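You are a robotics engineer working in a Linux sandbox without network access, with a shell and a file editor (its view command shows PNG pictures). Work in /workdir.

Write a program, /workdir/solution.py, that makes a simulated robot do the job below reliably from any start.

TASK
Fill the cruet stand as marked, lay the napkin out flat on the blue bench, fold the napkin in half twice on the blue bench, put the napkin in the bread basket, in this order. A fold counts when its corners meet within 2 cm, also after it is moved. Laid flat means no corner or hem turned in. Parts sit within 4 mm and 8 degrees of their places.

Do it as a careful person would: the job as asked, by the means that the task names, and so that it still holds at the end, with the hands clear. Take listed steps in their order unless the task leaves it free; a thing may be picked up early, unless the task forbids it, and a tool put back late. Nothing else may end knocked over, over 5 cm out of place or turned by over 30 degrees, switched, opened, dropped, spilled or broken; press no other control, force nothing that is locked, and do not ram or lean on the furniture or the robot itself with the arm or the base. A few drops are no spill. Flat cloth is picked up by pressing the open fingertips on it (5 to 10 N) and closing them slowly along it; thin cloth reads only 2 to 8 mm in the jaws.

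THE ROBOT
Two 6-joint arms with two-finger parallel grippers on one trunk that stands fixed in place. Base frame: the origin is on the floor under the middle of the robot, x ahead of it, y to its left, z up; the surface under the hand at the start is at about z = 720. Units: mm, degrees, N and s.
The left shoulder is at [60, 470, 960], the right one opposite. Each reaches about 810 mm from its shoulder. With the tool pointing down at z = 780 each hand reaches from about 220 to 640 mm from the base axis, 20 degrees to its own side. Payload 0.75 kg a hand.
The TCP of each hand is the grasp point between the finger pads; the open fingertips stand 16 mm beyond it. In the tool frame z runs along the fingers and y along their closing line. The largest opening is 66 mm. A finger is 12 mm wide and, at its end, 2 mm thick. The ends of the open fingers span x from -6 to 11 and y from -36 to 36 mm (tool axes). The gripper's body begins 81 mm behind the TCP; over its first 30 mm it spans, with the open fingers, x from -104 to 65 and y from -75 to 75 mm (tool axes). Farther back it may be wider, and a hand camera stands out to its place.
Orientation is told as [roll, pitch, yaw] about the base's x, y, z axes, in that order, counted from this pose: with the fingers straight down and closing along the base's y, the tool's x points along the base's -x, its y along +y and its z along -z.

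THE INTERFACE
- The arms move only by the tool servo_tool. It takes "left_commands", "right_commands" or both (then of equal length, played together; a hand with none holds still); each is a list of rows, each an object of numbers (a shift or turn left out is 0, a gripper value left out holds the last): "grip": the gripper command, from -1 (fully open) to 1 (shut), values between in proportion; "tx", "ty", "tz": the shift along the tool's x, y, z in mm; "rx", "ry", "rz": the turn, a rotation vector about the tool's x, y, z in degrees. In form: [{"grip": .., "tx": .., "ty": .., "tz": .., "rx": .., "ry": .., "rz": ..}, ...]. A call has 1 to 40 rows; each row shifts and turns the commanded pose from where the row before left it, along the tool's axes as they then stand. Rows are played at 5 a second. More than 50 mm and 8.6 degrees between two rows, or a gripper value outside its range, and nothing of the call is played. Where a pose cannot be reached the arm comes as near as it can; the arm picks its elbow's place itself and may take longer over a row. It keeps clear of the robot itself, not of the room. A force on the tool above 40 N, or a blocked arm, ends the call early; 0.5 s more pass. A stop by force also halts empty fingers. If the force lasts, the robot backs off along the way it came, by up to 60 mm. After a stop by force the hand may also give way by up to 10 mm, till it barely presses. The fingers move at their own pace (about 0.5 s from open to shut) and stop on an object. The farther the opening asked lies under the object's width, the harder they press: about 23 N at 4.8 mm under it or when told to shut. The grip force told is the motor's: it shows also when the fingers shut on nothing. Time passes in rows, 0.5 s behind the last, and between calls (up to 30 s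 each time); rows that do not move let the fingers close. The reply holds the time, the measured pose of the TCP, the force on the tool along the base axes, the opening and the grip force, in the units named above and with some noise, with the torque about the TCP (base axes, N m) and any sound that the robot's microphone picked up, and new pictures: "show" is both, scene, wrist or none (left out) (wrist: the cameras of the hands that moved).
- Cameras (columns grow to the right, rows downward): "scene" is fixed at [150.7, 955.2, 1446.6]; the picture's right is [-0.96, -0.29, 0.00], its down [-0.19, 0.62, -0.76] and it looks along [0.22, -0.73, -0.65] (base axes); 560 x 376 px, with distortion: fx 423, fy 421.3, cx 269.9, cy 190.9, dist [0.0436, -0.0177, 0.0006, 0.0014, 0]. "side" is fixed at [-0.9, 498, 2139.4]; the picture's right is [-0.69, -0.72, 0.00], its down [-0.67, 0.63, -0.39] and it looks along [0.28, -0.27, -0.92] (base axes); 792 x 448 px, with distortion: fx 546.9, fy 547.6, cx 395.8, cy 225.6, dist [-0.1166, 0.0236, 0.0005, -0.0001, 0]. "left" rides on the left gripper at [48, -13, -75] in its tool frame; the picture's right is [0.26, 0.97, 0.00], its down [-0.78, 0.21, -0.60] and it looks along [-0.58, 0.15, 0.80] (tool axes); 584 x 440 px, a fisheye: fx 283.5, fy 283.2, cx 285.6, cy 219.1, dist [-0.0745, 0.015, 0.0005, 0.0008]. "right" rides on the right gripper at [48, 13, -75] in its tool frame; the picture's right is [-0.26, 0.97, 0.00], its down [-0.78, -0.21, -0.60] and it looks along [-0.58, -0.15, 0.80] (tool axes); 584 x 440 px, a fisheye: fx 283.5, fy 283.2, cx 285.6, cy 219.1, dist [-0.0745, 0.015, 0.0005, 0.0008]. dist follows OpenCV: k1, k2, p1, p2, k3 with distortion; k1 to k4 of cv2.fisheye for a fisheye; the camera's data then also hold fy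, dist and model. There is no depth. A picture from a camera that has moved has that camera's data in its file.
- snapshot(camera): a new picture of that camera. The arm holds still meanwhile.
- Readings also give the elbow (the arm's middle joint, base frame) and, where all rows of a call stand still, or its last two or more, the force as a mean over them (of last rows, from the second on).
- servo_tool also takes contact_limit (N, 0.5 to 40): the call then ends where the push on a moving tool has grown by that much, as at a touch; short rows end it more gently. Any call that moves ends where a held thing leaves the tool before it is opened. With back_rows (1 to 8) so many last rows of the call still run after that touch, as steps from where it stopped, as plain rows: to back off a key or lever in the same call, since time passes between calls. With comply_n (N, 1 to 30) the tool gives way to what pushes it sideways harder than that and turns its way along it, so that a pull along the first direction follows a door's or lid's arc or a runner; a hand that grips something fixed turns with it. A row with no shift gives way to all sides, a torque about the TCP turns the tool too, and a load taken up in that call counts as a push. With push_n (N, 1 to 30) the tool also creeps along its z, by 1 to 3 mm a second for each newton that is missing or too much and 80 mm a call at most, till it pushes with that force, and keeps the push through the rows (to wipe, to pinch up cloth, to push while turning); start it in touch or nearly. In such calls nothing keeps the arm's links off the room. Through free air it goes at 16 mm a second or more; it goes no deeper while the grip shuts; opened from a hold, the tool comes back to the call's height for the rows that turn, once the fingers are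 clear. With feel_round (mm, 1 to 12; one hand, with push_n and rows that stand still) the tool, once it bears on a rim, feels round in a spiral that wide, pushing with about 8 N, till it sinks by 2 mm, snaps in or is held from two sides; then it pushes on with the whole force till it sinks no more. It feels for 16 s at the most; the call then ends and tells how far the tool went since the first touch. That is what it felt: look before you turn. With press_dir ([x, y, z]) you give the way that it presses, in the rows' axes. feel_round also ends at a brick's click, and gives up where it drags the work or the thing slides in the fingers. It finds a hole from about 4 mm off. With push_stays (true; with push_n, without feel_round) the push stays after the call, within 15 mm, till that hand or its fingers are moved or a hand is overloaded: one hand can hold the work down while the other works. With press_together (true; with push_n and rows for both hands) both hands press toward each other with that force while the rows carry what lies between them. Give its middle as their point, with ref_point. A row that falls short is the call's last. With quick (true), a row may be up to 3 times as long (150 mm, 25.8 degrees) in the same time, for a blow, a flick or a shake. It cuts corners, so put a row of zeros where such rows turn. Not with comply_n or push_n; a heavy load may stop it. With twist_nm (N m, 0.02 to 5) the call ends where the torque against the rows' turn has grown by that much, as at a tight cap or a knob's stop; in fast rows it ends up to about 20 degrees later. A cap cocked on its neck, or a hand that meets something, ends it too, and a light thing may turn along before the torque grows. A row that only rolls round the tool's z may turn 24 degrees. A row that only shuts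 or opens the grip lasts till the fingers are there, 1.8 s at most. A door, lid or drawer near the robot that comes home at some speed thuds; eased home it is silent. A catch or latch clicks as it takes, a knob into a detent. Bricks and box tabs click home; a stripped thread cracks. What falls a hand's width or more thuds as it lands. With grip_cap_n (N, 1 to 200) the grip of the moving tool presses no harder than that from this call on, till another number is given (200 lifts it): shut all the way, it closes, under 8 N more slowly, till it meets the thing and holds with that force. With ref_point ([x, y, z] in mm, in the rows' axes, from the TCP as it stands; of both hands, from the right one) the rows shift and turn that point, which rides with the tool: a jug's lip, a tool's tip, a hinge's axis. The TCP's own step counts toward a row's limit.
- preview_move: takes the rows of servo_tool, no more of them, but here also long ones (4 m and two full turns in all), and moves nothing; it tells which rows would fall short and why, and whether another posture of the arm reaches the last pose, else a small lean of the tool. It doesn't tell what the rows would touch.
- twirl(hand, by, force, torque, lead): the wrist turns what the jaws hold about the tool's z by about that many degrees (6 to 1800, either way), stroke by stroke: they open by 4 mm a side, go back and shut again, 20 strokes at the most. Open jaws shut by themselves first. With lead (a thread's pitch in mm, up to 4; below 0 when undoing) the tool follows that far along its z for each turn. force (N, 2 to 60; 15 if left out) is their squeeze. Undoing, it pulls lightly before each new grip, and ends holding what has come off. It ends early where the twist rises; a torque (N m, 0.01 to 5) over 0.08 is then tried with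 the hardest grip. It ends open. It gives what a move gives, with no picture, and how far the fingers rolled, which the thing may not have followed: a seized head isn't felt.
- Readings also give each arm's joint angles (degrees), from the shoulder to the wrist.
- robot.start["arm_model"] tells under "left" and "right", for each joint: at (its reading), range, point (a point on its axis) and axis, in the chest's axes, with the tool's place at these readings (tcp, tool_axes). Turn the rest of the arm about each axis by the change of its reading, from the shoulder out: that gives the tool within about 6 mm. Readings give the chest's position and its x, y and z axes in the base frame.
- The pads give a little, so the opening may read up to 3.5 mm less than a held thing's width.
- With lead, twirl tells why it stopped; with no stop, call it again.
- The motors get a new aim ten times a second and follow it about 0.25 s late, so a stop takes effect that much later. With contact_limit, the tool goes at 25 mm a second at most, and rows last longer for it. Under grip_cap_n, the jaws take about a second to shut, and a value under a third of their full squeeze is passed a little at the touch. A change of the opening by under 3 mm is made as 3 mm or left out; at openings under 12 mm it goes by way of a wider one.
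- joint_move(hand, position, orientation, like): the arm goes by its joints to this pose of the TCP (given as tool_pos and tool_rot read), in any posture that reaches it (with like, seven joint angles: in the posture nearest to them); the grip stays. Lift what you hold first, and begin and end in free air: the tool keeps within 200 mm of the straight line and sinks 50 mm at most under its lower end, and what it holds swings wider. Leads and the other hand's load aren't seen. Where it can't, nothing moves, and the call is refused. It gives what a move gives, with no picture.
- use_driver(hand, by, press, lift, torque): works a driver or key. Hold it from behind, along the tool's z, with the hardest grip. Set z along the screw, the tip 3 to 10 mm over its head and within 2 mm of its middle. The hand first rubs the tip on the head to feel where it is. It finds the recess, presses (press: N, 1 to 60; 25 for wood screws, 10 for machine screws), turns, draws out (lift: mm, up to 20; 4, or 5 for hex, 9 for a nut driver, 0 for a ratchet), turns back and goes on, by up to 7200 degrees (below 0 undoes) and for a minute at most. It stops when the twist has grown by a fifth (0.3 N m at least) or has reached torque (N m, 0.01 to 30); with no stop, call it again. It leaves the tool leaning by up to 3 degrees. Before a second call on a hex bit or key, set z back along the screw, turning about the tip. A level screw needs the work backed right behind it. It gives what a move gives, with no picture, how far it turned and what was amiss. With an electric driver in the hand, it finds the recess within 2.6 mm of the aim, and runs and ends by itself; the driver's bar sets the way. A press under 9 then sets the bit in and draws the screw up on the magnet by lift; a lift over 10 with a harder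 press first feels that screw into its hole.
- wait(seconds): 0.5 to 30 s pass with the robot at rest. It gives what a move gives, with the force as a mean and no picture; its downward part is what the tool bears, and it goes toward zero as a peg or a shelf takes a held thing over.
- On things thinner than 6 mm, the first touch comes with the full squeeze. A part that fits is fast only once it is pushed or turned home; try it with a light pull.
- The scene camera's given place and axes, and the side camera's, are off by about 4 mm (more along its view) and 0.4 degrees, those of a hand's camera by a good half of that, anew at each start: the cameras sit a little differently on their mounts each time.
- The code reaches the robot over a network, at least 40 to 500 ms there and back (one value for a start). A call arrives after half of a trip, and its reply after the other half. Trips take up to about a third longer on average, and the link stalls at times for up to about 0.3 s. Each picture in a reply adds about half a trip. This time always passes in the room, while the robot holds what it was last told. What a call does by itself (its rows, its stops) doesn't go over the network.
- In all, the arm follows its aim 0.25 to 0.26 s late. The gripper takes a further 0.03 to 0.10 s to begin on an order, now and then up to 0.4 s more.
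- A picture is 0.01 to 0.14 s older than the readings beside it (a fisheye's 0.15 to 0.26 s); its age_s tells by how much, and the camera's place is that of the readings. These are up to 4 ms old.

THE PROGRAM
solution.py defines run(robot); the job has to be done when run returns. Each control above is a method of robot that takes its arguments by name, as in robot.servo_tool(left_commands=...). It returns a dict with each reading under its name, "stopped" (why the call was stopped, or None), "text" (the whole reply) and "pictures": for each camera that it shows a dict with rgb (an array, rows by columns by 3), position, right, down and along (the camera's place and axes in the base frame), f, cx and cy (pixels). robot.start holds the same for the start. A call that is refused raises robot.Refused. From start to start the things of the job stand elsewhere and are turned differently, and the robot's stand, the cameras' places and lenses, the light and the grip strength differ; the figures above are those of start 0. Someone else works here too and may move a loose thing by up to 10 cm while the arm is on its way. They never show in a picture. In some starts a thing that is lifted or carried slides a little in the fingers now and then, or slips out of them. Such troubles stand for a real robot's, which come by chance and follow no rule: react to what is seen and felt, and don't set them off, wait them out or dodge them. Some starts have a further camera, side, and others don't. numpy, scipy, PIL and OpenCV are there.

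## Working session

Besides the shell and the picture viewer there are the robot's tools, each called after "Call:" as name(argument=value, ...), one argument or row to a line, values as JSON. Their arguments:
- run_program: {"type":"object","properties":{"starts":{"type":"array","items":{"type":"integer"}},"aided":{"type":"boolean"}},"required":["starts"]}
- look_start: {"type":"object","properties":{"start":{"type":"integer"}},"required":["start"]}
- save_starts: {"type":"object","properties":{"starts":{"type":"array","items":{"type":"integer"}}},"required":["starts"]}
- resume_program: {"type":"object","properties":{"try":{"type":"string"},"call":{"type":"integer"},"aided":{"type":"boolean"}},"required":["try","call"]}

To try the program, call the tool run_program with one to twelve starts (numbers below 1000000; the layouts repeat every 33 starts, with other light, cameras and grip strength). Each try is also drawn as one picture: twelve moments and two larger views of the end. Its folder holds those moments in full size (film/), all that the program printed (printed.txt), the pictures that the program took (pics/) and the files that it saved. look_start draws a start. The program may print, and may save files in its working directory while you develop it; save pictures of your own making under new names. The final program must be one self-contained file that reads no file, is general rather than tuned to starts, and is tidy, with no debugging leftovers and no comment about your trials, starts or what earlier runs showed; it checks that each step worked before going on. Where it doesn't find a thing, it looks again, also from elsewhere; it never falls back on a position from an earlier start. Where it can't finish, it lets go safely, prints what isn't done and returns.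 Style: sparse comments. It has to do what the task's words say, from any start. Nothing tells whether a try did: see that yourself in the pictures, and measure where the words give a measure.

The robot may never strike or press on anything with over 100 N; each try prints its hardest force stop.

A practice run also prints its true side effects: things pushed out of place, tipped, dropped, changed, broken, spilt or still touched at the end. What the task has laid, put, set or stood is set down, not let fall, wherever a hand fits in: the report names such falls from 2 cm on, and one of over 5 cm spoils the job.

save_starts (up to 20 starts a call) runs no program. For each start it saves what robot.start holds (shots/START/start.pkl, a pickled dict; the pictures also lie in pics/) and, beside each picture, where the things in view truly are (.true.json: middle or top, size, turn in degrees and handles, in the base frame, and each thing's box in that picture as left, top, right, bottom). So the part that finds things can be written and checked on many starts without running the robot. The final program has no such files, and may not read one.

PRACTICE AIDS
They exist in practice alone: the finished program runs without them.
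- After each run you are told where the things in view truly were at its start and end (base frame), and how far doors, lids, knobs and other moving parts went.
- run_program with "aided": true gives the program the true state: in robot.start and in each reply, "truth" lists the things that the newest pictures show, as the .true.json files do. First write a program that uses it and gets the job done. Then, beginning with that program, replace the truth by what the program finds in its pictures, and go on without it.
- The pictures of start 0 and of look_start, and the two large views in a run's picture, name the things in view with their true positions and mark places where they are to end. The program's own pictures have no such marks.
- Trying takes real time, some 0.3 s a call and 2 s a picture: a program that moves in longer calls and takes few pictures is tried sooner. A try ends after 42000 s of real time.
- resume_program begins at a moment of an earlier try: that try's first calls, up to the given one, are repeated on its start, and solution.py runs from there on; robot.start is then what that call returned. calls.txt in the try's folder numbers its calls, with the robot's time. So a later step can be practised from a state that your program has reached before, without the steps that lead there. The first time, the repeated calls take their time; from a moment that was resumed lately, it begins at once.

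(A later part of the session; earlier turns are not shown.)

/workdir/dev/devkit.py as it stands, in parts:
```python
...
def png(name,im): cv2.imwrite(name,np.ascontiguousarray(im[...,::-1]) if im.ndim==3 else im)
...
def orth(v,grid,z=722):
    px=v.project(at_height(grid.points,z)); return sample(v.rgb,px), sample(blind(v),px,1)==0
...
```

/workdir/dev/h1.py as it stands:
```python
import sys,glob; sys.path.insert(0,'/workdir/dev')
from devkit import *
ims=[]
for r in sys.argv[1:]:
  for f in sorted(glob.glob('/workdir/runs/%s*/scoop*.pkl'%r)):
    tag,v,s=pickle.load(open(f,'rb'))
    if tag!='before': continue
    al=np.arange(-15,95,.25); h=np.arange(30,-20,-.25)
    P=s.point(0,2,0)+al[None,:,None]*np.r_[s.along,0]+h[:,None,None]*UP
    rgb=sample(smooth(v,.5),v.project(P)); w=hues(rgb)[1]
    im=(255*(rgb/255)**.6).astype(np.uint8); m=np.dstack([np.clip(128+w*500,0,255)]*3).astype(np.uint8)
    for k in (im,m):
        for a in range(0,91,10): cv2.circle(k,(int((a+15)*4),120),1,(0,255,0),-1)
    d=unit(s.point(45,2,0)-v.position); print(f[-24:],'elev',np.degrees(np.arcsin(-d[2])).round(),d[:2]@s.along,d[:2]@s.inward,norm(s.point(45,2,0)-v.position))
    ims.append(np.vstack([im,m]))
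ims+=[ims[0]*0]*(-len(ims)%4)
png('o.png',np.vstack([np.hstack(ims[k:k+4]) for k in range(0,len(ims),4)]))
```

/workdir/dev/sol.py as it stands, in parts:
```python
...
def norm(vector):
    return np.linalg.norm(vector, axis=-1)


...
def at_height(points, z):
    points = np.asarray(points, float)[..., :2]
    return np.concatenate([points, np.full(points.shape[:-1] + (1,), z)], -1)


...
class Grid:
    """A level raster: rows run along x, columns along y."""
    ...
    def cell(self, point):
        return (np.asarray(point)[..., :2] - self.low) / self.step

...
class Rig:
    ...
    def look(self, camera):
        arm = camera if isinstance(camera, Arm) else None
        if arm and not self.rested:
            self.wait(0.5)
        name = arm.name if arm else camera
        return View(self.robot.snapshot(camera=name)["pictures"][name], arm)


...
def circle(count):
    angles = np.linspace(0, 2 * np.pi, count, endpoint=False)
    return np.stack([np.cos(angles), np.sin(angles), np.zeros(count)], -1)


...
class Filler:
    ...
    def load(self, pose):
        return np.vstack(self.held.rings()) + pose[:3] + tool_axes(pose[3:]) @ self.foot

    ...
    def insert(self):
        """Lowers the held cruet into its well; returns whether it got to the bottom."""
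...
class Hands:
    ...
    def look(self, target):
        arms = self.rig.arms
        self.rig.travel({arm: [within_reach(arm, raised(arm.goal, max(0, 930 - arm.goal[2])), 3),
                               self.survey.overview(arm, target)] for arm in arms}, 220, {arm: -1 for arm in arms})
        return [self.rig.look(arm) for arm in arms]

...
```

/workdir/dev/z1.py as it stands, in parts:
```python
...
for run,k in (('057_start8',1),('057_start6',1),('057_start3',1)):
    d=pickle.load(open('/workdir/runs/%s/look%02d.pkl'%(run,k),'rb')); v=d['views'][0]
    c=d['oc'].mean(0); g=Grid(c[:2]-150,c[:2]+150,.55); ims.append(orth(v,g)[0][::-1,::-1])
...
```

View /workdir/dev/o.png

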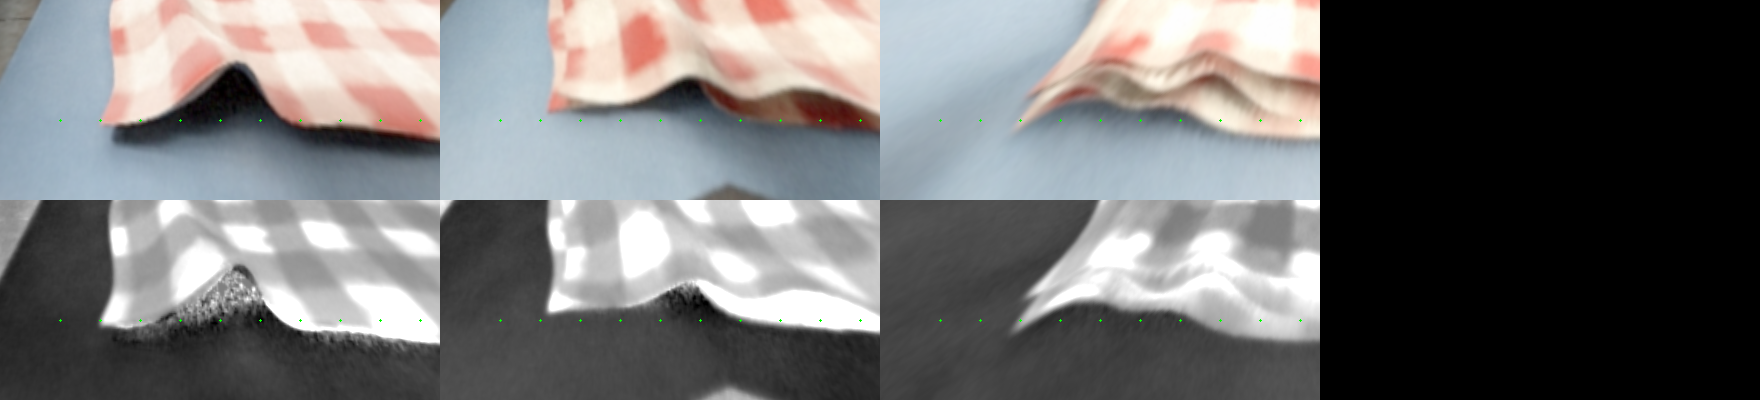

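```bash
cd /workdir/runs; for s in 3 6 8; do echo == $s; grep -E "^ *[0-9]+ pic|seen|square|spread|trail" 057_start$s/out.txt | sed -E 's/\[\[.*\]\] //' | cut -c1-110 | paste -sd' ' | sed -E 's/ +([0-9]+ pic)/\n\1/g' | cut -c1-210 | head -24; done
```

```text
== 3

448 pic0 look 0.24 top 73 shear {}    seen 0.228 [ 69. 220. 188. 194.] -2.3 [ 2.  9. 12. 10.] [17. 16.] trail [559. 144.] 0.69 left
497 pic1 look 0.34 top 35 shear {(3, 1): [37, -17, -10]}    seen 0.326 [194. 113. 472. 419.] -31.3 [ 10.  19. 122.  21.] [14. 18.] spread [([601.0, 272.0], np.float64(-0.12)), ([497.0, -18.0], np.float64(0.24))
551 pic2 look 0.32 top 36 shear {(1, 0): [78, 5, -9], (3, 1): [13, 3, -4]}    seen 0.327 [158. 141. 257. 449.] -34.3 [12. 15.  2. 41.] [14. 14.] spread [([625.0, 174.0], np.float64(-0.15)), ([607.0, -164.0], np
607 pic3 look 0.3 top 28 shear {(3, 1): [-18, 55, -3]}    seen 0.303 [134.  81. 301. 418.] -38.9 [7. 6. 0. 6.] [12. 20.] trail [ 474. -222.] 0.31 right
660 pic4 look 0.43 top 40 shear {(3, 1): [-3, -6, 0]}    seen 0.424 [196. 120. 268. 452.] -13.1 [30. 26.  8. 31.] [25. 22.] spread [([289.0, -8.0], np.float64(0.35)), ([549.0, -15.0], np.float64(0.2))] 1 [(0, 0
722 pic5 look 0.44 top 26 shear {(3, 1): [7, 30, 0]}    seen 0.432 [275. 314. 181. 246.] 34.4 [21.  8.  9.  3.] [13. 19.] spread [([654.0, 132.0], np.float64(-0.13)), ([620.0, -151.0], np.float64(0.27))] 1 [(0,
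774 pic6 look 0.47 top 26 shear {(3, 1): [-26, 41, 0]}    seen 0.460 [244.  52. 316. 432.] -10.2 [18.  6.  1. 28.] [22. 15.] spread [([369.0, -109.0], np.float64(-0.18)), ([643.0, -129.0], np.float64(0.41))] -1
832 pic7 look 0.7 top 38 shear {}    seen 0.710 [332. 261. 268. 260.] 4.7 [16.  7. 13.  6.] [23. 18.] spread [([522.0, 157.0], np.float64(0.63)), ([565.0, -90.0], np.float64(0.58))] 1 [(15, 0, -6), (0, -12, -9)
884 pic8 look 0.8 top 28 shear {}    seen 0.819 [332. 241. 321. 312.] -5.5 [12.  1.  0. 14.] [17. 15.] spread [([323.0, 178.0], np.float64(0.45)), ([317.0, -145.0], np.float64(0.73))] -1 [(0, 0, 21), (0, 0, -2)
940 pic9 look 0.9 top 16 shear -2.5 327 303    seen 0.931 [313. 323. 303. 339.] -1.6 [12.  3.  7.  9.] [9. 5.] spread [([547.0, 147.0], np.float64(0.67)), ([548.0, -184.0], np.float64(0.7))] 1 [(0, 0, -3), (0, 
989 pic10 look 0.87 top 21 shear 3.6 300 296    seen 0.901 [300. 312. 306. 338.] 0.7 [ 8. 17.  8.  7.] [15.  5.] spread [([328.0, 124.0], np.float64(0.77)), ([355.0, -202.0], np.float64(0.77))] -1 [(0, 0, -7), 
1048 pic11 look 0.89 top 17 shear -0.8 325 304    seen 0.921 [303. 323. 305. 339.] -1.4 [ 4.  6.  8. 11.] [9. 6.] spread [([552.0, 158.0], np.float64(0.76)), ([551.0, -169.0], np.float64(0.56))] 1 [(0, 0, 3), (
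1099 pic12 look 0.95 top 13 shear 0.2 325 325    seen 0.978 [324. 328. 322. 332.] -0.5 [6. 5. 5. 8.] [7. 4.] spread [([310.0, 161.0], np.float64(0.79)), ([312.0, -168.0], np.float64(0.77))] -1 [(0, 0, -3), (0, 
1159 pic13 look 0.88 top 17 shear 0.5 322 305    seen 0.918 [302. 326. 301. 338.] 0.1 [ 7.  3.  6. 10.] [8. 7.] spread [([556.0, 142.0], np.float64(0.77)), ([542.0, -185.0], np.float64(0.72))] 1 [(0, 0, 3), (0,
1211 pic14 look 0.95 top 12 shear -2.3 318 313    seen 0.963 [316. 331. 320. 329.] -0.2 [ 8.  1. 10. 10.] [11.  4.] spread [([315.0, 152.0], np.float64(0.66)), ([319.0, -157.0], np.float64(0.5))] -1 [(0, 0, -5)
1270 pic15 look 0.95 top 18 shear -1.5 318 315    seen 0.974 [327. 329. 313. 336.] 0.5 [13.  3.  8.  8.] [8. 7.] spread [([551.0, 170.0], np.float64(0.7)), ([571.0, -159.0], np.float64(0.73))] 1 [(0, 0, -5), (0
1321 pic16 look 0.95 top 15 shear 0.7 324 322    seen 0.971 [313. 327. 327. 335.] 1.2 [ 2.  1.  5. 10.] [9. 6.] spread [([303.0, 153.0], np.float64(0.75)), ([317.0, -173.0], np.float64(0.68))] -1 [(0, 0, -9), (
1375 pic17 look 0.94 top 15 shear -3.4 328 320    seen 0.970 [310. 330. 328. 335.] -2.9 [11.  3.  5.  5.] [8. 5.] spread [([556.0, 153.0], np.float64(0.81)), ([550.0, -176.0], np.float64(0.76))] 1 [(0, 0, 1), (
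1425 pic18 look 0.94 top 13 shear -1.7 326 322    seen 0.969 [311. 327. 330. 332.] -1.4 [2. 1. 5. 6.] [5. 5.] spread [([307.0, 152.0], np.float64(0.8)), ([332.0, -175.0], np.float64(0.78))] -1 [(0, 0, -3), (0, 
1482 pic19 look 0.94 top 16 shear -1.2 317 310    seen 0.966 [333. 328. 304. 336.] 1.7 [13.  2. 15.  7.] [11.  3.] spread [([529.0, 174.0], np.float64(0.53)), ([568.0, -154.0], np.float64(0.76))] 1 [(0, 0, -17)
1533 pic20 look 0.95 top 11 shear -0.5 320 323    seen 0.981 [325. 329. 322. 333.] 0.0 [ 7.  0.  8. 11.] [13.  4.] spread [([328.0, 179.0], np.float64(0.64)), ([314.0, -149.0], np.float64(0.64))] -1 [(0, 0, 0),
1589 pic21 look 0.91 top 18 shear 0.5 318 315    seen 0.946 [327. 327. 302. 330.] 1.8 [ 9.  2. 10.  2.] [11.  8.] spread [([548.0, 172.0], np.float64(0.73)), ([568.0, -154.0], np.float64(0.74))] 1 [(0, 0, -6), 
1638 pic22 look 0.94 top 13 shear 0.6 321 322    seen 0.959 [315. 325. 323. 330.] 0.3 [ 1.  1.  7. 14.] [11.  5.] spread [([310.0, 156.0], np.float64(0.69)), ([315.0, -168.0], np.float64(0.66))] -1 [(0, 0, -7),
== 6

369 pic0 look 0.27 top 63 shear {}    seen 0.270 [137. 163. 178. 228.] 2.2 [22. 13. 16. 21.] [13. 15.] trail [325. 212.] 0.46 left
419 pic1 look 0.52 top 31 shear {(2, 0): [35, -60, 13]}    seen 0.529 [349. 442.  91. 335.] -33.3 [ 10. 159.   1.  21.] [63. 16.] spread [([604.0, 266.0], np.float64(0.26)), ([323.0, 98.0], np.float64(0.36))] -
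475 pic2 look 0.75 top 20 shear {}    seen 0.771 [176. 321. 332. 371.] -12.8 [ 9.  5.  1. 12.] [ 9. 11.] spread [([546.0, 70.0], np.float64(0.77)), ([430.0, -226.0], np.float64(0.8))] 1 [(0, -12, 23), (0, 0, 16
523 pic3 look 0.94 top 17 shear 2.1 315 319    seen 0.977 [318. 334. 329. 326.] -0.3 [17.  9.  2.  3.] [13.  5.] spread [([641.0, 172.0], np.float64(0.67)), ([315.0, 162.0], np.float64(0.8))] -1 [(0, -18, 86), 
575 pic4 look 0.93 top 17 shear 0.2 318 313    seen 0.971 [314. 326. 327. 336.] -1.1 [ 4. 11.  9.  2.] [9. 6.] spread [([544.0, 165.0], np.float64(0.54)), ([558.0, -155.0], np.float64(0.74))] 1 [(0, 0, -1), (0,
623 pic5 look 0.96 top 14 shear -1.3 324 316    seen 0.991 [327. 334. 325. 330.] -2.3 [ 4. 13.  5.  1.] [9. 4.] spread [([328.0, 184.0], np.float64(0.72)), ([312.0, -143.0], np.float64(0.79))] -1 [(0, 0, 3), (0
674 pic6 look 0.96 top 14 shear -1.3 322 322    seen 0.995 [323. 331. 329. 335.] -1.9 [ 5. 12.  4.  1.] [8. 6.] spread [([575.0, 138.0], np.float64(0.68)), ([565.0, -189.0], np.float64(0.74))] 1 [(0, -6, 5), (0
722 pic7 look 0.97 top 9 shear -1.4 327 329    seen 1.001 [329. 336. 325. 330.] -0.9 [6. 5. 1. 0.] [6. 5.]
772 pic8 fold1 0.51 top 15 shear {(2, 1): [17, 20, -7], (3, 0): [20, 1, -6]}    seen 0.519 [346. 176. 336. 158.] 0.0 [ 6. 14.  3.  3.] [11.  5.]
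822 pic9 fold2 0.28 top 22 shear {(1, 0): [8, 2, 9], (2, 0): [35, 39, 3], (2, 1): [27, 37, -6], (3, 0): [-6,     seen 0.284 [180. 171. 175. 180.] 4.7 [ 9. 14.  9.  5.] [13. 10.]
878 pic10 stowed 0.25 top 52 shear {(2, 1): [9, 47, 0], (3, 1): [-22, 5, 5], (3, 2): [-31, -42, 5]}    seen 0.252 [225.  45. 246. 215.] -21.1 [ 3. 13.  1. 24.] [11. 24.]
== 8

323 pic0 look 0.2 top 64 shear {}    seen 0.197 [ 88. 173. 152. 211.] -12.9 [ 6. 11.  6. 25.] [14.  9.] trail [355. 202.] 0.31 left
369 pic1 look 0.42 top 31 shear {}    seen 0.428 [182. 391. 107. 316.] -22.6 [ 7. 26. 18. 16.] [14. 21.] spread [([584.0, 273.0], np.float64(0.38)), ([345.0, 47.0], np.float64(0.53))] -1 [(0, 0, 62), (0, -12, 5
418 pic2 look 0.76 top 20 shear {}    seen 0.789 [212. 328. 316. 340.] -9.4 [ 2. 20.  2.  3.] [14.  7.] spread [([534.0, 80.0], np.float64(0.73)), ([455.0, -209.0], np.float64(0.46))] 1 [(0, -6, 14), (0, 0, -5)
460 pic3 look 0.97 top 12 shear -1.7 314 316    seen 0.989 [322. 335. 330. 328.] -1.2 [ 6. 15.  4.  1.] [10.  5.] spread [([319.0, 157.0], np.float64(0.79)), ([318.0, -173.0], np.float64(0.76))] -1 [(0, 0, 3), 
510 pic4 look 0.97 top 12 shear -3.4 314 317    seen 1.000 [318. 331. 335. 339.] -1.1 [ 5. 15.  3.  9.] [11.  4.] spread [([570.0, 134.0], np.float64(0.74)), ([238.0, 156.0], np.float64(0.75))] -1 [(0, -6, 95),
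560 pic5 look 0.95 top 15 shear -4.6 316 304    seen 0.979 [327. 329. 325. 329.] -0.5 [ 8.  5. 20.  8.] [14.  4.] spread [([243.0, -159.0], np.float64(0.72)), ([568.0, -163.0], np.float64(0.86))] -1 [(-45, -18,
613 pic6 look 0.94 top 9 shear -5.3 315 317    seen 0.988 [323. 332. 326. 334.] 0.1 [ 1. 17.  5.  8.] [11.  4.] spread [([576.0, 164.0], np.float64(0.72)), ([250.0, 165.0], np.float64(0.71))] -1 [(0, -6, 91), (
664 pic7 look 0.96 top 14 shear -7.2 315 315    seen 0.991 [318. 327. 335. 337.] -2.5 [ 9.  4. 19.  3.] [14.  4.] spread [([241.0, -154.0], np.float64(0.65)), ([564.0, -167.0], np.float64(0.84))] -1 [(-30, -18,
715 pic8 look 0.96 top 21 shear -6.6 313 317    seen 0.975 [318. 332. 323. 333.] 1.5 [ 6. 17.  4.  6.] [13.  5.] spread [([244.0, 162.0], np.float64(0.72)), ([229.0, -171.0], np.float64(0.75))] -1 [(0, 0, 9), (
763 pic9 look 0.93 top 14 shear -6.4 307 319    seen 0.970 [319. 335. 313. 336.] 1.9 [ 8. 17.  4.  4.] [12.  5.] spread [([552.0, 169.0], np.float64(0.75)), ([239.0, 167.0], np.float64(0.67))] -1 [(0, 0, 91), (
814 pic10 look 0.94 top 25 shear -6.7 316 304    seen 0.975 [311. 326. 334. 337.] -3.2 [ 4.  4. 19.  9.] [13.  4.] spread [([528.0, 193.0], np.float64(0.38)), ([574.0, -132.0], np.float64(0.86))] 1 [(0, 0, -20)
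842 pic11 look 0.77 top 37 shear {}    seen 0.793 [337. 325. 209. 350.] -12.2 [ 8. 18. 33. 12.] [37. 12.] spread [([258.0, -142.0], np.float64(0.77)), ([585.0, -96.0], np.float64(0.71))] -1 [(0, -18, -96), (0, 
889 pic12 look 0.95 top 18 shear -7.6 306 319    seen 0.982 [328. 332. 321. 331.] 3.3 [ 4. 16.  7.  7.] [11.  5.] spread [([551.0, 184.0], np.float64(0.72)), ([524.0, -153.0], np.float64(0.33))] 1 [(0, 0, -5), 
936 pic13 look 0.94 top 12 shear -8.3 312 312    seen 0.973 [321. 326. 326. 332.] 4.2 [ 6. 17.  2.  3.] [14.  8.] spread [([315.0, 127.0], np.float64(0.78)), ([341.0, -198.0], np.float64(0.83))] -1 [(0, 0, -7),
986 pic14 look 0.94 top 16 shear -5.1 322 319    seen 0.974 [329. 326. 316. 336.] 4.4 [ 4. 11.  4.  7.] [9. 3.] spread [([557.0, 190.0], np.float64(0.7)), ([241.0, 156.0], np.float64(0.53))] -1 [(0, 0, 85), (30
1037 pic15 look 0.9 top 17 shear -2.9 313 311    seen 0.935 [309. 329. 316. 326.] -2.3 [ 3.  1. 12. 19.] [13.  8.] spread [([560.0, 139.0], np.float64(0.64)), ([547.0, -188.0], np.float64(0.85))] 1 [(0, -6, 4),
1082 pic16 look 0.94 top 15 shear -2.0 327 319    seen 0.985 [321. 334. 325. 333.] -1.4 [ 4.  3. 14.  8.] [10.  4.] spread [([318.0, 175.0], np.float64(0.68)), ([323.0, -154.0], np.float64(0.75))] -1 [(0, 0, -7
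1129 pic17 look 0.96 top 12 shear 1.0 327 319    seen 0.976 [334. 329. 303. 341.] 2.3 [ 5.  1.  5. 10.] [6. 3.] spread [([528.0, 193.0], np.float64(0.77)), ([563.0, -135.0], np.float64(0.83))] 1 [(0, 0, -8), (0
1173 pic18 look 0.95 top 12 shear 0.9 327 318    seen 0.979 [323. 335. 319. 330.] 1.7 [ 3.  4.  8. 10.] [7. 5.] spread [([323.0, -181.0], np.float64(0.8)), ([644.0, -170.0], np.float64(0.55))] -1 [(0, -42, -94)
1220 pic19 look 0.94 top 18 shear -3.1 313 323    seen 0.965 [333. 328. 308. 332.] 2.5 [ 8.  7.  7. 10.] [9. 4.] spread [([549.0, 162.0], np.float64(0.69)), ([554.0, -167.0], np.float64(0.78))] 1 [(0, 0, -2), (
1266 pic20 look 0.95 top 14 shear 0.4 316 323    seen 0.990 [333. 327. 320. 336.] -0.3 [ 2.  4. 11. 10.] [8. 5.] spread [([314.0, 164.0], np.float64(0.63)), ([308.0, -164.0], np.float64(0.81))] -1 [(0, 0, 0), (
1315 pic21 look 0.96 top 18 shear -1.5 315 325    seen 0.981 [327. 330. 318. 336.] 1.0 [ 6.  6. 10.  9.] [8. 4.] spread [([556.0, 164.0], np.float64(0.62)), ([553.0, -161.0], np.float64(0.7))] 1 [(0, 0, 3), (0,
1360 pic22 look 0.97 top 10 shear -0.4 325 328    seen 1.008 [329. 333. 332. 332.] 0.9 [3. 4. 8. 5.] [5. 4.]
```

```bash
cd /workdir/dev; cat > g9.py <<'E'
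"""g9.py RUN:k,k ... : orthophotos of looks, with the true corners"""
import sys,glob; sys.path.insert(0,'/workdir/dev')
from devkit import *
ims=[]; cols=int(sys.argv[1]); size=int(sys.argv[2])
for a in sys.argv[3:]:
    r,ks=a.split(':')
    for k in ks.split(','):
        d=pickle.load(open('/workdir/runs/%s/look%02d.pkl'%(r,int(k)),'rb')); oc=d['oc']; c=oc[:,:2].mean(0).round()
        grid=Grid(c-200,c+200,1.0); a,b=[orth(v,grid) for v in d['views']]
        dl,dr=[norm(at_height(grid.points,722)-v.position) for v in d['views']]
        useL=a[1]&((dl<dr)|~b[1]); im=np.ascontiguousarray(np.where(useL[...,None],a[0],b[0])[::-1,::-1])
        for p in oc:
            q=tuple(int(x) for x in (399-grid.cell(p))[::-1]); cv2.circle(im,q,2,(0,255,0),-1); cv2.putText(im,'%d'%(p[2]-720),q,0,.45,(0,0,0),1)
        cv2.putText(im,'%s %s'%(r[-2:],k),(2,14),0,.5,(255,255,0),1); ims.append(cv2.resize(im,(size,size)))
ims+=[ims[0]*0]*(-len(ims)%cols)
png('o.png',np.vstack([np.hstack(ims[k:k+cols]) for k in range(0,len(ims),cols)]))
E
python3 g9.py 4 440 057_start3:12,13,14,15,16,17,18,19 057_start8:3,4,20,21
```

```text
(no output)
```

View /workdir/dev/o.png

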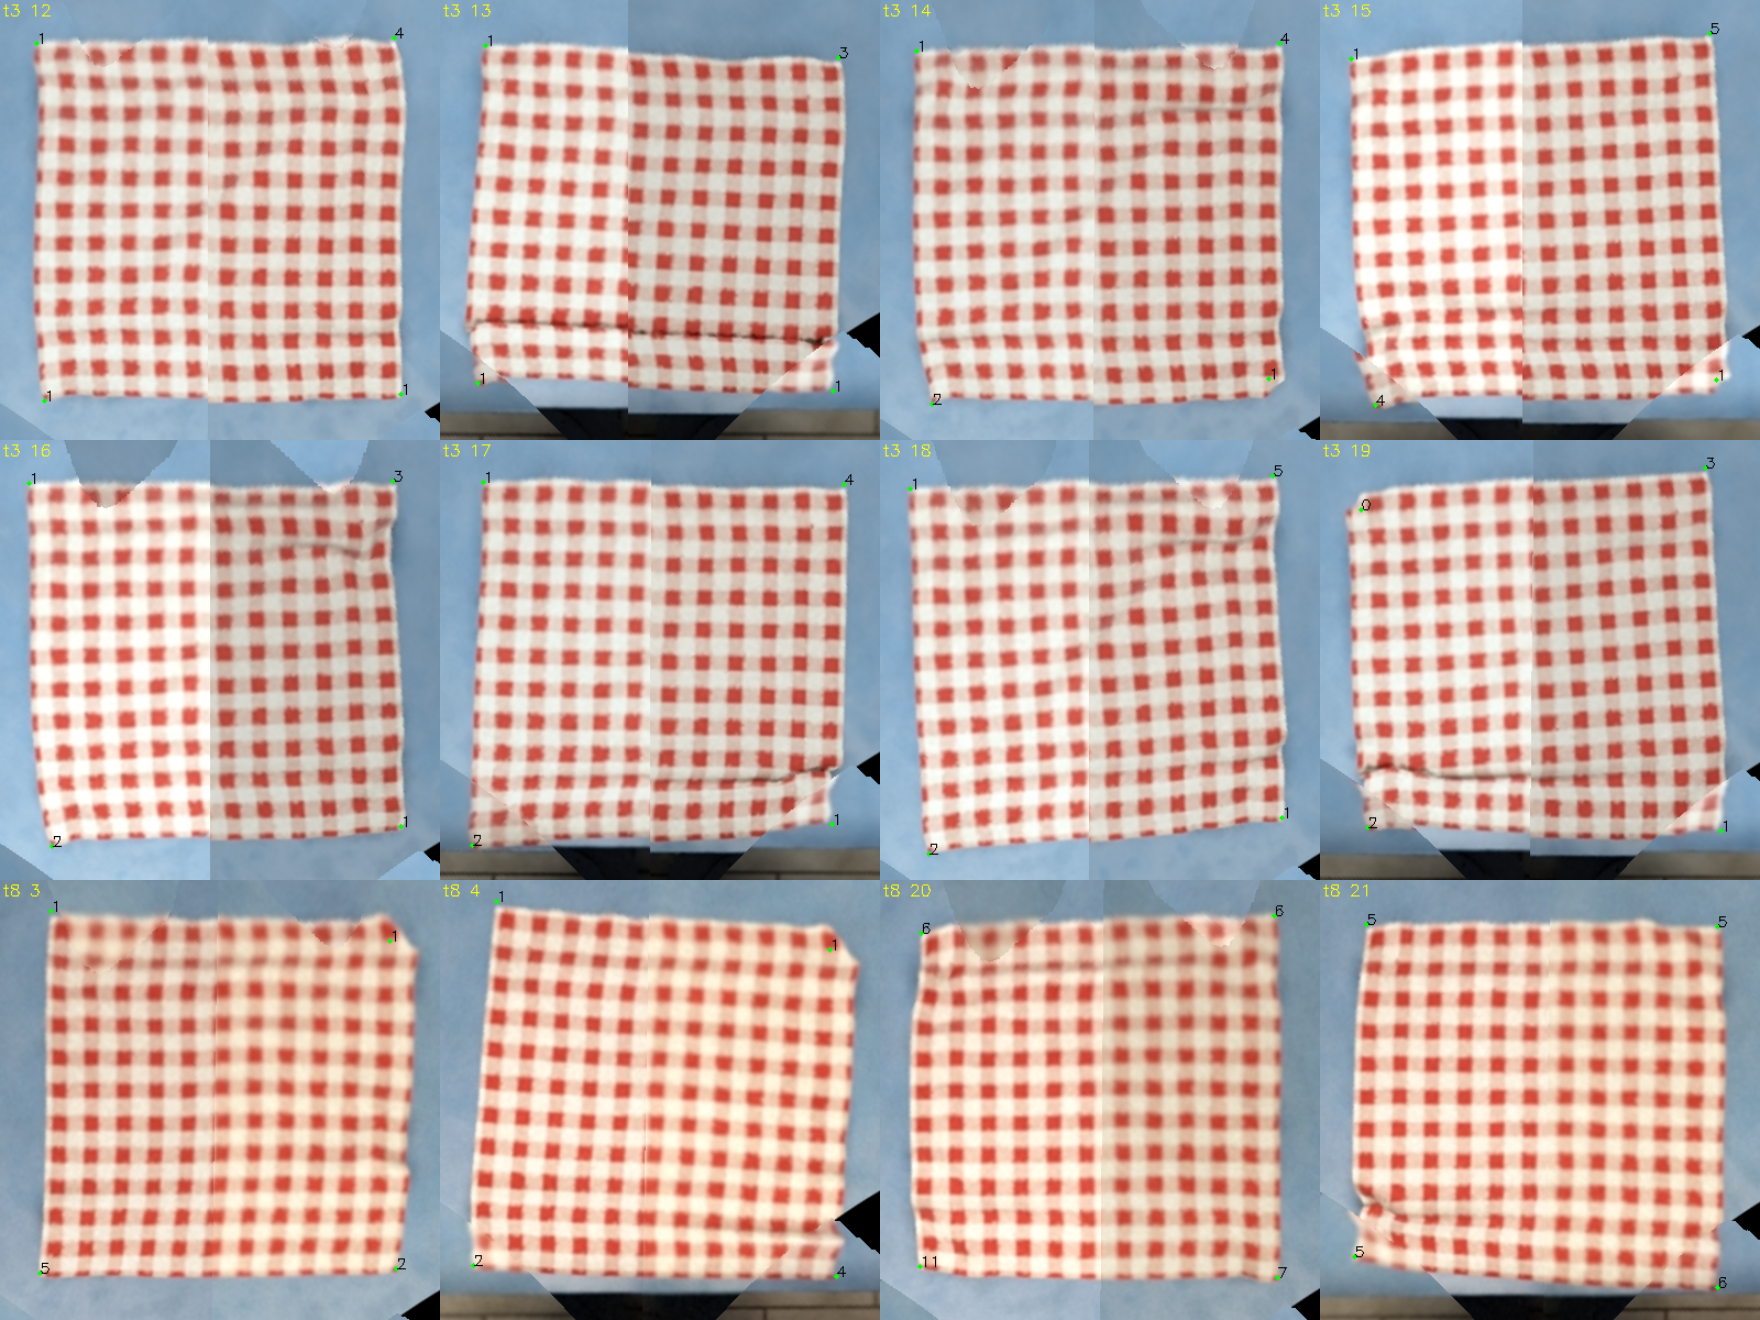

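```bash
cd /workdir/runs; for s in 6 8; do grep -B3 -A7 -E "^midline" 057_start$s/out.txt | cut -c1-190 | head -12; echo; done; grep -B2 -A6 midline 05[89]*/printed.txt 05[89]*/out.txt 06*/printed.txt 2>/dev/null | cut -c1-200 | head -20
```

```text
span 268.0 [2.3, 1.7]
 722 pic7 look [[634, -160, 8], [630, 171, 8], [304, 173, 2], [303, -149, 7]] 0.97 top 9 shear -1.4 327 329
   seen 1.001 [329. 336. 325. 330.] -0.9 [6. 5. 1. 0.] [6. 5.]
midline [2.9 3.1] [1.4 1.5]
fold (array([409.8,  74.8]), 5, array([-0.1,  1. ]), 60) [(-89, 0), (91, 0)]
touch [array([-2.2,  1.5, -3. ]), array([-1.8, -1.8, -3.6])]
pinch [(2.6, array([468.6, 154.7, 724.2])), (2.9, array([ 469.2, -147.4,  722. ]))]
[2.6, 2.9]
 772 pic8 fold1 [[243, -75, 7], [574, -62, 8], [591, -43, 1], [263, -74, 1]] 0.51 top 15 shear {(2, 1): [17, 20, -7], (3, 0): [20, 1, -6]}
   seen 0.519 [346. 176. 336. 158.] 0.0 [ 6. 14.  3.  3.] [11.  5.]
midline [-2.6  4.9] [1.5 1.5]
fold (array([290,   0]), 90, array([-1.,  0.]), 60) [(-89, -12), (-89, 0)]

span 265.0 [2.1, 2.3]
1360 pic22 look [[309, -162, 5], [634, -169, 4], [641, 161, 3], [316, 163, 10]] 0.97 top 10 shear -0.4 325 328
   seen 1.008 [329. 333. 332. 332.] 0.9 [3. 4. 8. 5.] [5. 4.]
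midline [3.5 0.1] [1.5 1.5]
fold (array([409.8,  59.8]), 5, array([-0.1,  1. ]), 60) [(-91, 0), (89, 0)]
touch [array([ 0.7,  0.9, -6.1]), array([ 0.2, -0. , -3.3])]
pinch [(1.8, array([472.9, 149.1, 719. ])), (2.3, array([ 467.3, -149.3,  723.8]))]
[1.8, 2.3]
OFF left 1392.2 [ 567.9 -107.6  880.3   57.7   31.8 -157.1] [-3.5  3.3 -9.2 -1.2 -0.3 -0.7] 4
1406 pic23 fold1 [[256, -84, 1], [259, -85, 6], [586, -62, 4], [588, -60, 1]] 0.5 top 13 shear {(1, 0): [3, -1, 5], (3, 2): [2, 2, -3]}
   seen 0.511 [336. 167. 336. 165.] -0.1 [5. 7. 0. 3.] [5. 3.]
midline [-0.9  1.7] [1.5 1.5]

058_start8/printed.txt-   seen 0.510 [336. 167. 336. 165.] 0.0 [5. 7. 0. 3.] [5. 3.]
058_start8/printed.txt-[array([53.,  8., 73., -2., 88.,  2.]), array([51.,  8., 73.,  1., 89., -4.])]
058_start8/printed.txt:midline [-0.8  1.7] [1.5 1.5]
058_start8/printed.txt-fold (array([290,   0]), 90, array([-1.,  0.]), 60) [(-87, -12), (-87, 0)]
058_start8/printed.txt-touch [array([-2.5,  2.4, -4.8]), array([-1.4, -1.9, -2.9])]
058_start8/printed.txt-pinch [(8.5, array([406.2,  70.6, 718.6])), (3.2, array([415.5, -62.3, 720.6]))]
058_start8/printed.txt-OFF left 1434.4 [409.6  77.4 915.7   0.  -12.  -86.7] [ -0.6   0.7 -28.8  -1.2   1.2   0. ] 39 left joints allow a turn about the tool's z of: [130.0, -210.0] / right joints all
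058_start8/printed.txt-OFF right 1434.4 [417.6 -61.7 916.    0.    0.  -86.7] [  1.3  -0.  -18.2  -1.1  -0.9  -0.2] 28 left joints allow a turn about the tool's z of: [130.0, -210.0] / right joints al
058_start8/printed.txt-[8.1, 3.2]
--
060_start8/printed.txt-1412 pic0 fold1 [[256, -84, 1], [259, -85, 6], [586, -62, 4], [588, -60, 1]] 0.5 top 13 shear {(1, 0): [3, -1, 5], (3, 2): [2, 2, -3]}
060_start8/printed.txt-   seen 0.511 [336. 167. 336. 165.] 0.0 [5. 7. 1. 3.] [4. 3.]
060_start8/printed.txt:midline [-0.8  1.7] [1.6 1.5]
060_start8/printed.txt-fold (array([290,   0]), 90, array([-1.,  0.]), 60) [(-87, -12), (-87, 0)]
060_start8/printed.txt-TEXT 1423.1 right hand out of reach, approached as far as the arm can: row 1 (row 1: the arm would meet the other arm; short by 21.0 mm and 3.0 degrees)
060_start8/printed.txt-touch [array([-2.7,  3.3, -4.9]), array([-1.4, -3.1, -2.7])]
060_start8/printed.txt-TEXT 1430.2 stopped in row 4 (right hand): the held thing left the tool; the commanded pose is now the measured one
060_start8/printed.txt-pinch [(2.3, array([404.6,  79.2, 719. ])), (8.1, array([413.4, -63. , 722.7]))]
060_start8/printed.txt-1432 pinched [[277, -79, 1], [280, -76, 6], [559, -55, 6], [569, -50, 1]] 0.43 top 28 shear {(1, 0): [3, 3, 5], (3, 2): [10, 5, -5]}
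--
```

```bash
cd /workdir/dev
cat parts/50_survey.py parts/52_mover.py; sed -n '/^def find_basket/,$p' parts/40_things.py
```

```text
# ---------------------------------------------------------------- looking around

def camera_on_tool(arm):
    """The hand camera's place, and the middle of its free field of view, in the tool frame."""
    return np.array([48.0, -13.0 * arm.side, -75.0]), unit([-0.2, 0.05 * arm.side, 0.98])


def viewpoint(arm, target, yaw, slant, distance):
    """The pose from which the hand's camera sees the target along a ray that leans toward yaw."""
    place, ray = camera_on_tool(arm)
    angles = np.array([0.0, 11.5 - slant, yaw])
    return np.r_[np.asarray(target) - tool_axes(angles) @ (place + distance * ray), angles]


def aimed(arm, wrist, target, roll):
    """The pose with the wrist at this point and the camera on the target, rolled about its line of sight."""
    place, axes = camera_on_tool(arm)[0] + [0, 0, arm.hand], TOOL_DOWN
    for _ in range(8):
        line = unit(target - wrist - axes @ place)
        yaw = heading((target - wrist)[:2])
        level = about_z(yaw) @ about_y(11.5 - np.degrees(np.arctan2(line[:2] @ toward(yaw), -line[2])))
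        axes = turn(roll * line) @ level @ TOOL_DOWN
    return np.r_[wrist + arm.hand * axes[:, 2], tool_angles(axes)]


def in_reach(arm, poses, spare=8):
    return all(arm.posture(pose)[1] > spare for pose in np.atleast_2d(poses))


class Survey:
    """Finds the things and calibrates the arms on the stand."""

    def __init__(self, rig):
        self.rig, self.calibration = rig, Calibration(rig.arms)
        self.room = Room(self.calibration)

    def parking(self, arm):
        return np.array([380, arm.side * 520, 1080, 0, 0, 0.0])

    def go(self, arm, pose, width=None, floor=930):
        """To a pose by a way that leads over everything on the bench."""
        route = [pose]
        if arm.goal[2] < floor - 5:
            route.insert(0, within_reach(arm, raised(arm.goal, floor - arm.goal[2]), 3))
        if pose[2] < floor - 5:
            route.insert(-1, within_reach(arm, raised(pose, floor - pose[2]), 3))
        self.rig.travel({arm: route}, 220, width and {arm: grip_for(width)})

    def park(self, arm):
        self.go(arm, self.parking(arm))

    def see(self, arm, pose):
        self.go(arm, pose, 66, 910)
        return self.rig.look(arm)

    def see_stand(self, view, around=None):
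        around = self.room.stand if around is None else around
        sighting = sight_stand(view, around, self.room.hidden(view, stand=around))
        if sighting:
            self.calibration.add(sighting)
        return sighting

    def find_stand(self, around=None):
        left, around = self.rig.left, self.room.stand if around is None else around
        places = [(320, 330), (320, 130), (320, 530), (500, 330), (500, 130), (500, 530)]
        for x, y in ([] if around is None else [np.maximum(around[:2], (300, 0))]) + places:
            view = self.see(left, within_reach(left, viewpoint(left, [x, y, STAND_TOP], 0, 11.5 + (x - 320) / 12, 400)))
            if self.see_stand(view, around):
                return view
        raise Unfinished("the cruet stand was not found")

    def calibrate(self, arm, poses, wanted):
        """Sees the stand in several postures."""
        views, seen = [], 0
        for pose in poses:
            if seen < wanted and in_reach(arm, pose, 8):
                views.append(self.see(arm, pose))
                seen += self.see_stand(views[-1]) is not None
        if seen < 4:
            raise Unfinished("the %s hand could not see the cruet stand" % arm.name)
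        return views

    def middle(self):
        return on_stand(self.calibration.stand, np.zeros(3))

    def near_poses(self, arm):
        for yaw, slant, distance in [(80, 30, 300), (140, 15, 280), (20, 0, 270), (-60, 35, 320), (-120, 25, 300),
                                     (-170, 35, 380), (-90, 5, 270), (-30, 20, 300), (40, 20, 300)]:
            options = [viewpoint(arm, self.middle(), yaw, slant + more, distance + farther)
                       for farther in range(0, 301, 30) for more in (0, 8, 16, 24, -10)]
            yield from [pose for pose in options if in_reach(arm, pose, 15) and pose[2] > 915 and pose[0] > 215][:1]

    def far_poses(self, arm):
        for azimuth, radius, z, roll in [(62, 540, 1130, 0), (68, 560, 1080, 40), (52, 560, 1090, 30),
                                         (45, 550, 1080, -25), (55, 500, 1170, -45), (66, 560, 1070, -30),
                                         (66, 500, 1200, 20), (56, 570, 1060, 0), (60, 530, 1140, 45)]:
            wrist = np.r_[arm.shoulder[:2] + radius * toward(azimuth), z]
            yield aimed(arm, wrist, self.middle(), roll)

    def overview(self, arm, target):
        line = target[:2] - arm.shoulder[:2]
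        radius = np.clip(norm(line) - 200, 220, 510)
        wrist = arm.shoulder + np.r_[radius * unit(line), min(330, np.sqrt(580 ** 2 - radius ** 2))]
        return aimed(arm, wrist, at_height(target[:2] - 50 * unit(line), BENCH_Z), 0)

    def sweep(self, shift=0):
        """Pictures of the bench around the stand."""
        left, views = self.rig.left, []
        for x, across, yaw in [(400, 160, 30), (560, 130, 0), (620, -130, -15), (450, -170, -45)]:
            target = [x - shift / 2, self.room.stand[1] + across + np.sign(across) * shift, BENCH_Z]
            pose = viewpoint(left, target, yaw + shift / 4, 28, 400)
            views.append(self.see(left, within_reach(left, np.r_[max(pose[0], 290), pose[1:]])))
        return views

    def see_basket(self):
        right, room = self.rig.right, self.room
        views = []
        for target in ([] if room.basket is None else [room.basket[:2]]) + [
                np.array([x, room.stand[1] + across]) for x, across in ((380, -580), (420, -440), (360, -720))]:
            views.append(self.see(right, self.overview(right, target)))
            found = find_basket(views[-2:], target)
            if found is not None:
                room.basket = found
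                return views
        raise Unfinished("the bread basket was not found")

    def begin(self):
        """Calibrates both arms and finds the stand, the ledge and the basket; returns the left hand's pictures."""
        (left, right), room = self.rig.arms, self.room
        self.park(right)
        views = [self.find_stand()]
        views += self.calibrate(left, self.near_poses(left), 7)
        for _ in range(3):
            places = len(self.calibration.places)
            self.park(left)
            self.calibrate(right, self.far_poses(right), 6)
            self.park(right)
            views.append(self.find_stand())
            if len(self.calibration.places) == places:
                break
            self.calibration.forget(right)
        views = [view.update() for view in views]
        for shift in (0, 80):
            views += self.sweep(shift)
            room.ledge = room.ledge or find_ledge(views[-4:] + self.see_basket())
            if room.ledge:
                self.park(right)
                return views
        raise Unfinished("the end of the bench was not found")


def within_reach(arm, pose, spare=10):
    """The pose, drawn toward the shoulder as far as needed."""
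    inward = np.r_[unit(arm.shoulder[:2] - pose[:2]), np.zeros(4)]
    for back in range(0, 300, 10):
        if in_reach(arm, pose + back * inward, spare):
            return pose + back * inward
    return pose


# ---------------------------------------------------------------- making room on the bench

ZONE = 250.0  # the napkin needs the bench clear this far to each side
LEEWAY = 40.0  # how far from its place the stand may be left


class Mover:
    """Slides the stand and the basket along the bench, and keeps count so that they can be put back."""

    def __init__(self, rig, survey):
        self.rig, self.survey, self.room = rig, survey, survey.room
        self.stand_shift, self.basket_shift = np.zeros(2), np.zeros(2)

    def draw(self, arm, pose, width, step):
        """Grips from above and draws the thing along; returns how far it went in the hand."""
        rig = self.rig
        step = np.r_[step, 0, 0, 0, 0]
        self.survey.go(arm, raised(pose, 50), width)
        rig.travel({arm: [pose]}, 60)
        rig.settle([arm], 1.5, 3)
        rig.set_grip({arm: 1}, 4)
        start = arm.pose()
        print("draw", arm.width, step[:2])
        if 1.5 < arm.width < width - 6:
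            rig.move({arm: [raised(pose + step, 1)]}, 45, pressing=True)
            rig.move({arm: [raised(arm.pose(), -1)]}, 45, pressing=True)
        moved = (arm.pose() - start)[:2]
        rig.set_grip({arm: grip_for(width)}, 4)
        rig.travel({arm: [within_reach(arm, raised(arm.goal, 60), 2)]}, 70)
        return moved

    def slide_stand(self, step):
        arm, room = self.rig.left, self.room
        ring = at_height(on_stand(room.stand, np.r_[HANDLE, 0]), HANDLE_TOP - 8)
        radial = heading(ring - arm.shoulder)
        moved = self.draw(arm, np.r_[ring, 0, 0, radial + (room.stand[2] - radial) % 180 - 90], 24, step)
        self.stand_shift += moved
        self.survey.find_stand(room.stand + np.r_[moved, 0])

    def slide_basket(self, step):
        arm, room = self.rig.right, self.room
        rim = room.basket[:2] + (BASKET_HALF - 7) * toward(room.basket[2] - 90)
        moved = self.draw(arm, np.r_[rim, BASKET_RIM + 2, 0, 0, room.basket[2]], 34, step)
        self.basket_shift += moved
        room.basket = room.basket + np.r_[moved, 0]
        self.survey.see_basket()

    def free_step(self, step):
        """As much of a shift as the stand has room for."""
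        room = self.room
        rim = on_stand(room.stand, box_surface((-85, 85), (-70, 70), (0, 0), 15))
        feet = np.array([foot + np.r_[-cruet.radius, 0, cruet.height - 30] for cruet, foot in room.feet().items()
                         if cruet in room.seated] + [rim[0]])
        points = np.vstack([rim, feet])
        gaps = [room.gap(points + np.r_[share * step, 0], ["stand"] + room.seated).min() for share in np.linspace(0, 1, 21)]
        return step * (np.argmin(np.r_[np.array(gaps) > min(8, gaps[0] - 0.5), False]) - 1) / 20

    def make_room(self):
        room, square = self.room, np.array([[1, 1, 0], [1, -1, 0], [-1, 1, 0], [-1, -1, 0]])
        for _ in range(3):
            lack = ZONE - on_stand(room.stand, square * np.r_[STAND_HALF, 0])[:, 1].min()
            if lack > 15:
                self.slide_stand(self.free_step(np.array([0, lack])))
        for _ in range(3):
            lack = ZONE + room.basket[1] + BASKET_HALF * np.abs(toward(room.basket[2])).sum()
            if lack > 15:
                self.slide_basket(np.array([0, -lack]))

    def put_back(self):
        for _ in range(4):
            if abs(self.basket_shift[1]) > 8:
                self.survey.see_basket()
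                self.slide_basket(-self.basket_shift)
        self.survey.park(self.rig.right)
        for _ in range(4):
            if abs(self.stand_shift[1]) > 8:
                self.survey.find_stand()
                self.slide_stand(self.free_step(np.array([0, -self.stand_shift[1]])))
        self.survey.park(self.rig.left)
        if norm(self.basket_shift) > 45 or norm(self.stand_shift) > 48:
            raise Unfinished("the stand or the basket is not back in its place")
def find_basket(views, around):
    """The basket's [x, y, yaw], from its rim."""
    grid = Grid(around - 330, around + 330, 2.0)
    wood, count = from_above(views, grid, BASKET_RIM - 3, WOOD)
    seen, best = np.float32(count > 0), (0.8, None)
    for yaw in np.arange(-44, 45, 2.0):
        local = np.abs((np.stack(np.indices((185, 185)), -1) - 92) * 2.0 @ about_z(yaw)[:2, :2]) - (BASKET_HALF - 40)
        beyond = outside(local[..., 0], local[..., 1]) - 40
        rim, outer = np.float32((beyond < 0) & (beyond > -12)), np.float32((beyond > 0) & (beyond < 12))
        mean = lambda weight: (cv2.matchTemplate(wood, weight, cv2.TM_CCORR)
                               / np.maximum(cv2.matchTemplate(seen, weight, cv2.TM_CCORR), 0.6 * weight.sum()))
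        score = 1.5 * (mean(rim) - mean(outer))
        cell = np.unravel_index(np.argmax(score), score.shape)
        best = max(best, (score[cell], np.r_[grid.point(np.array(cell) + 92), yaw]), key=lambda entry: entry[0])
    return best[1]
```

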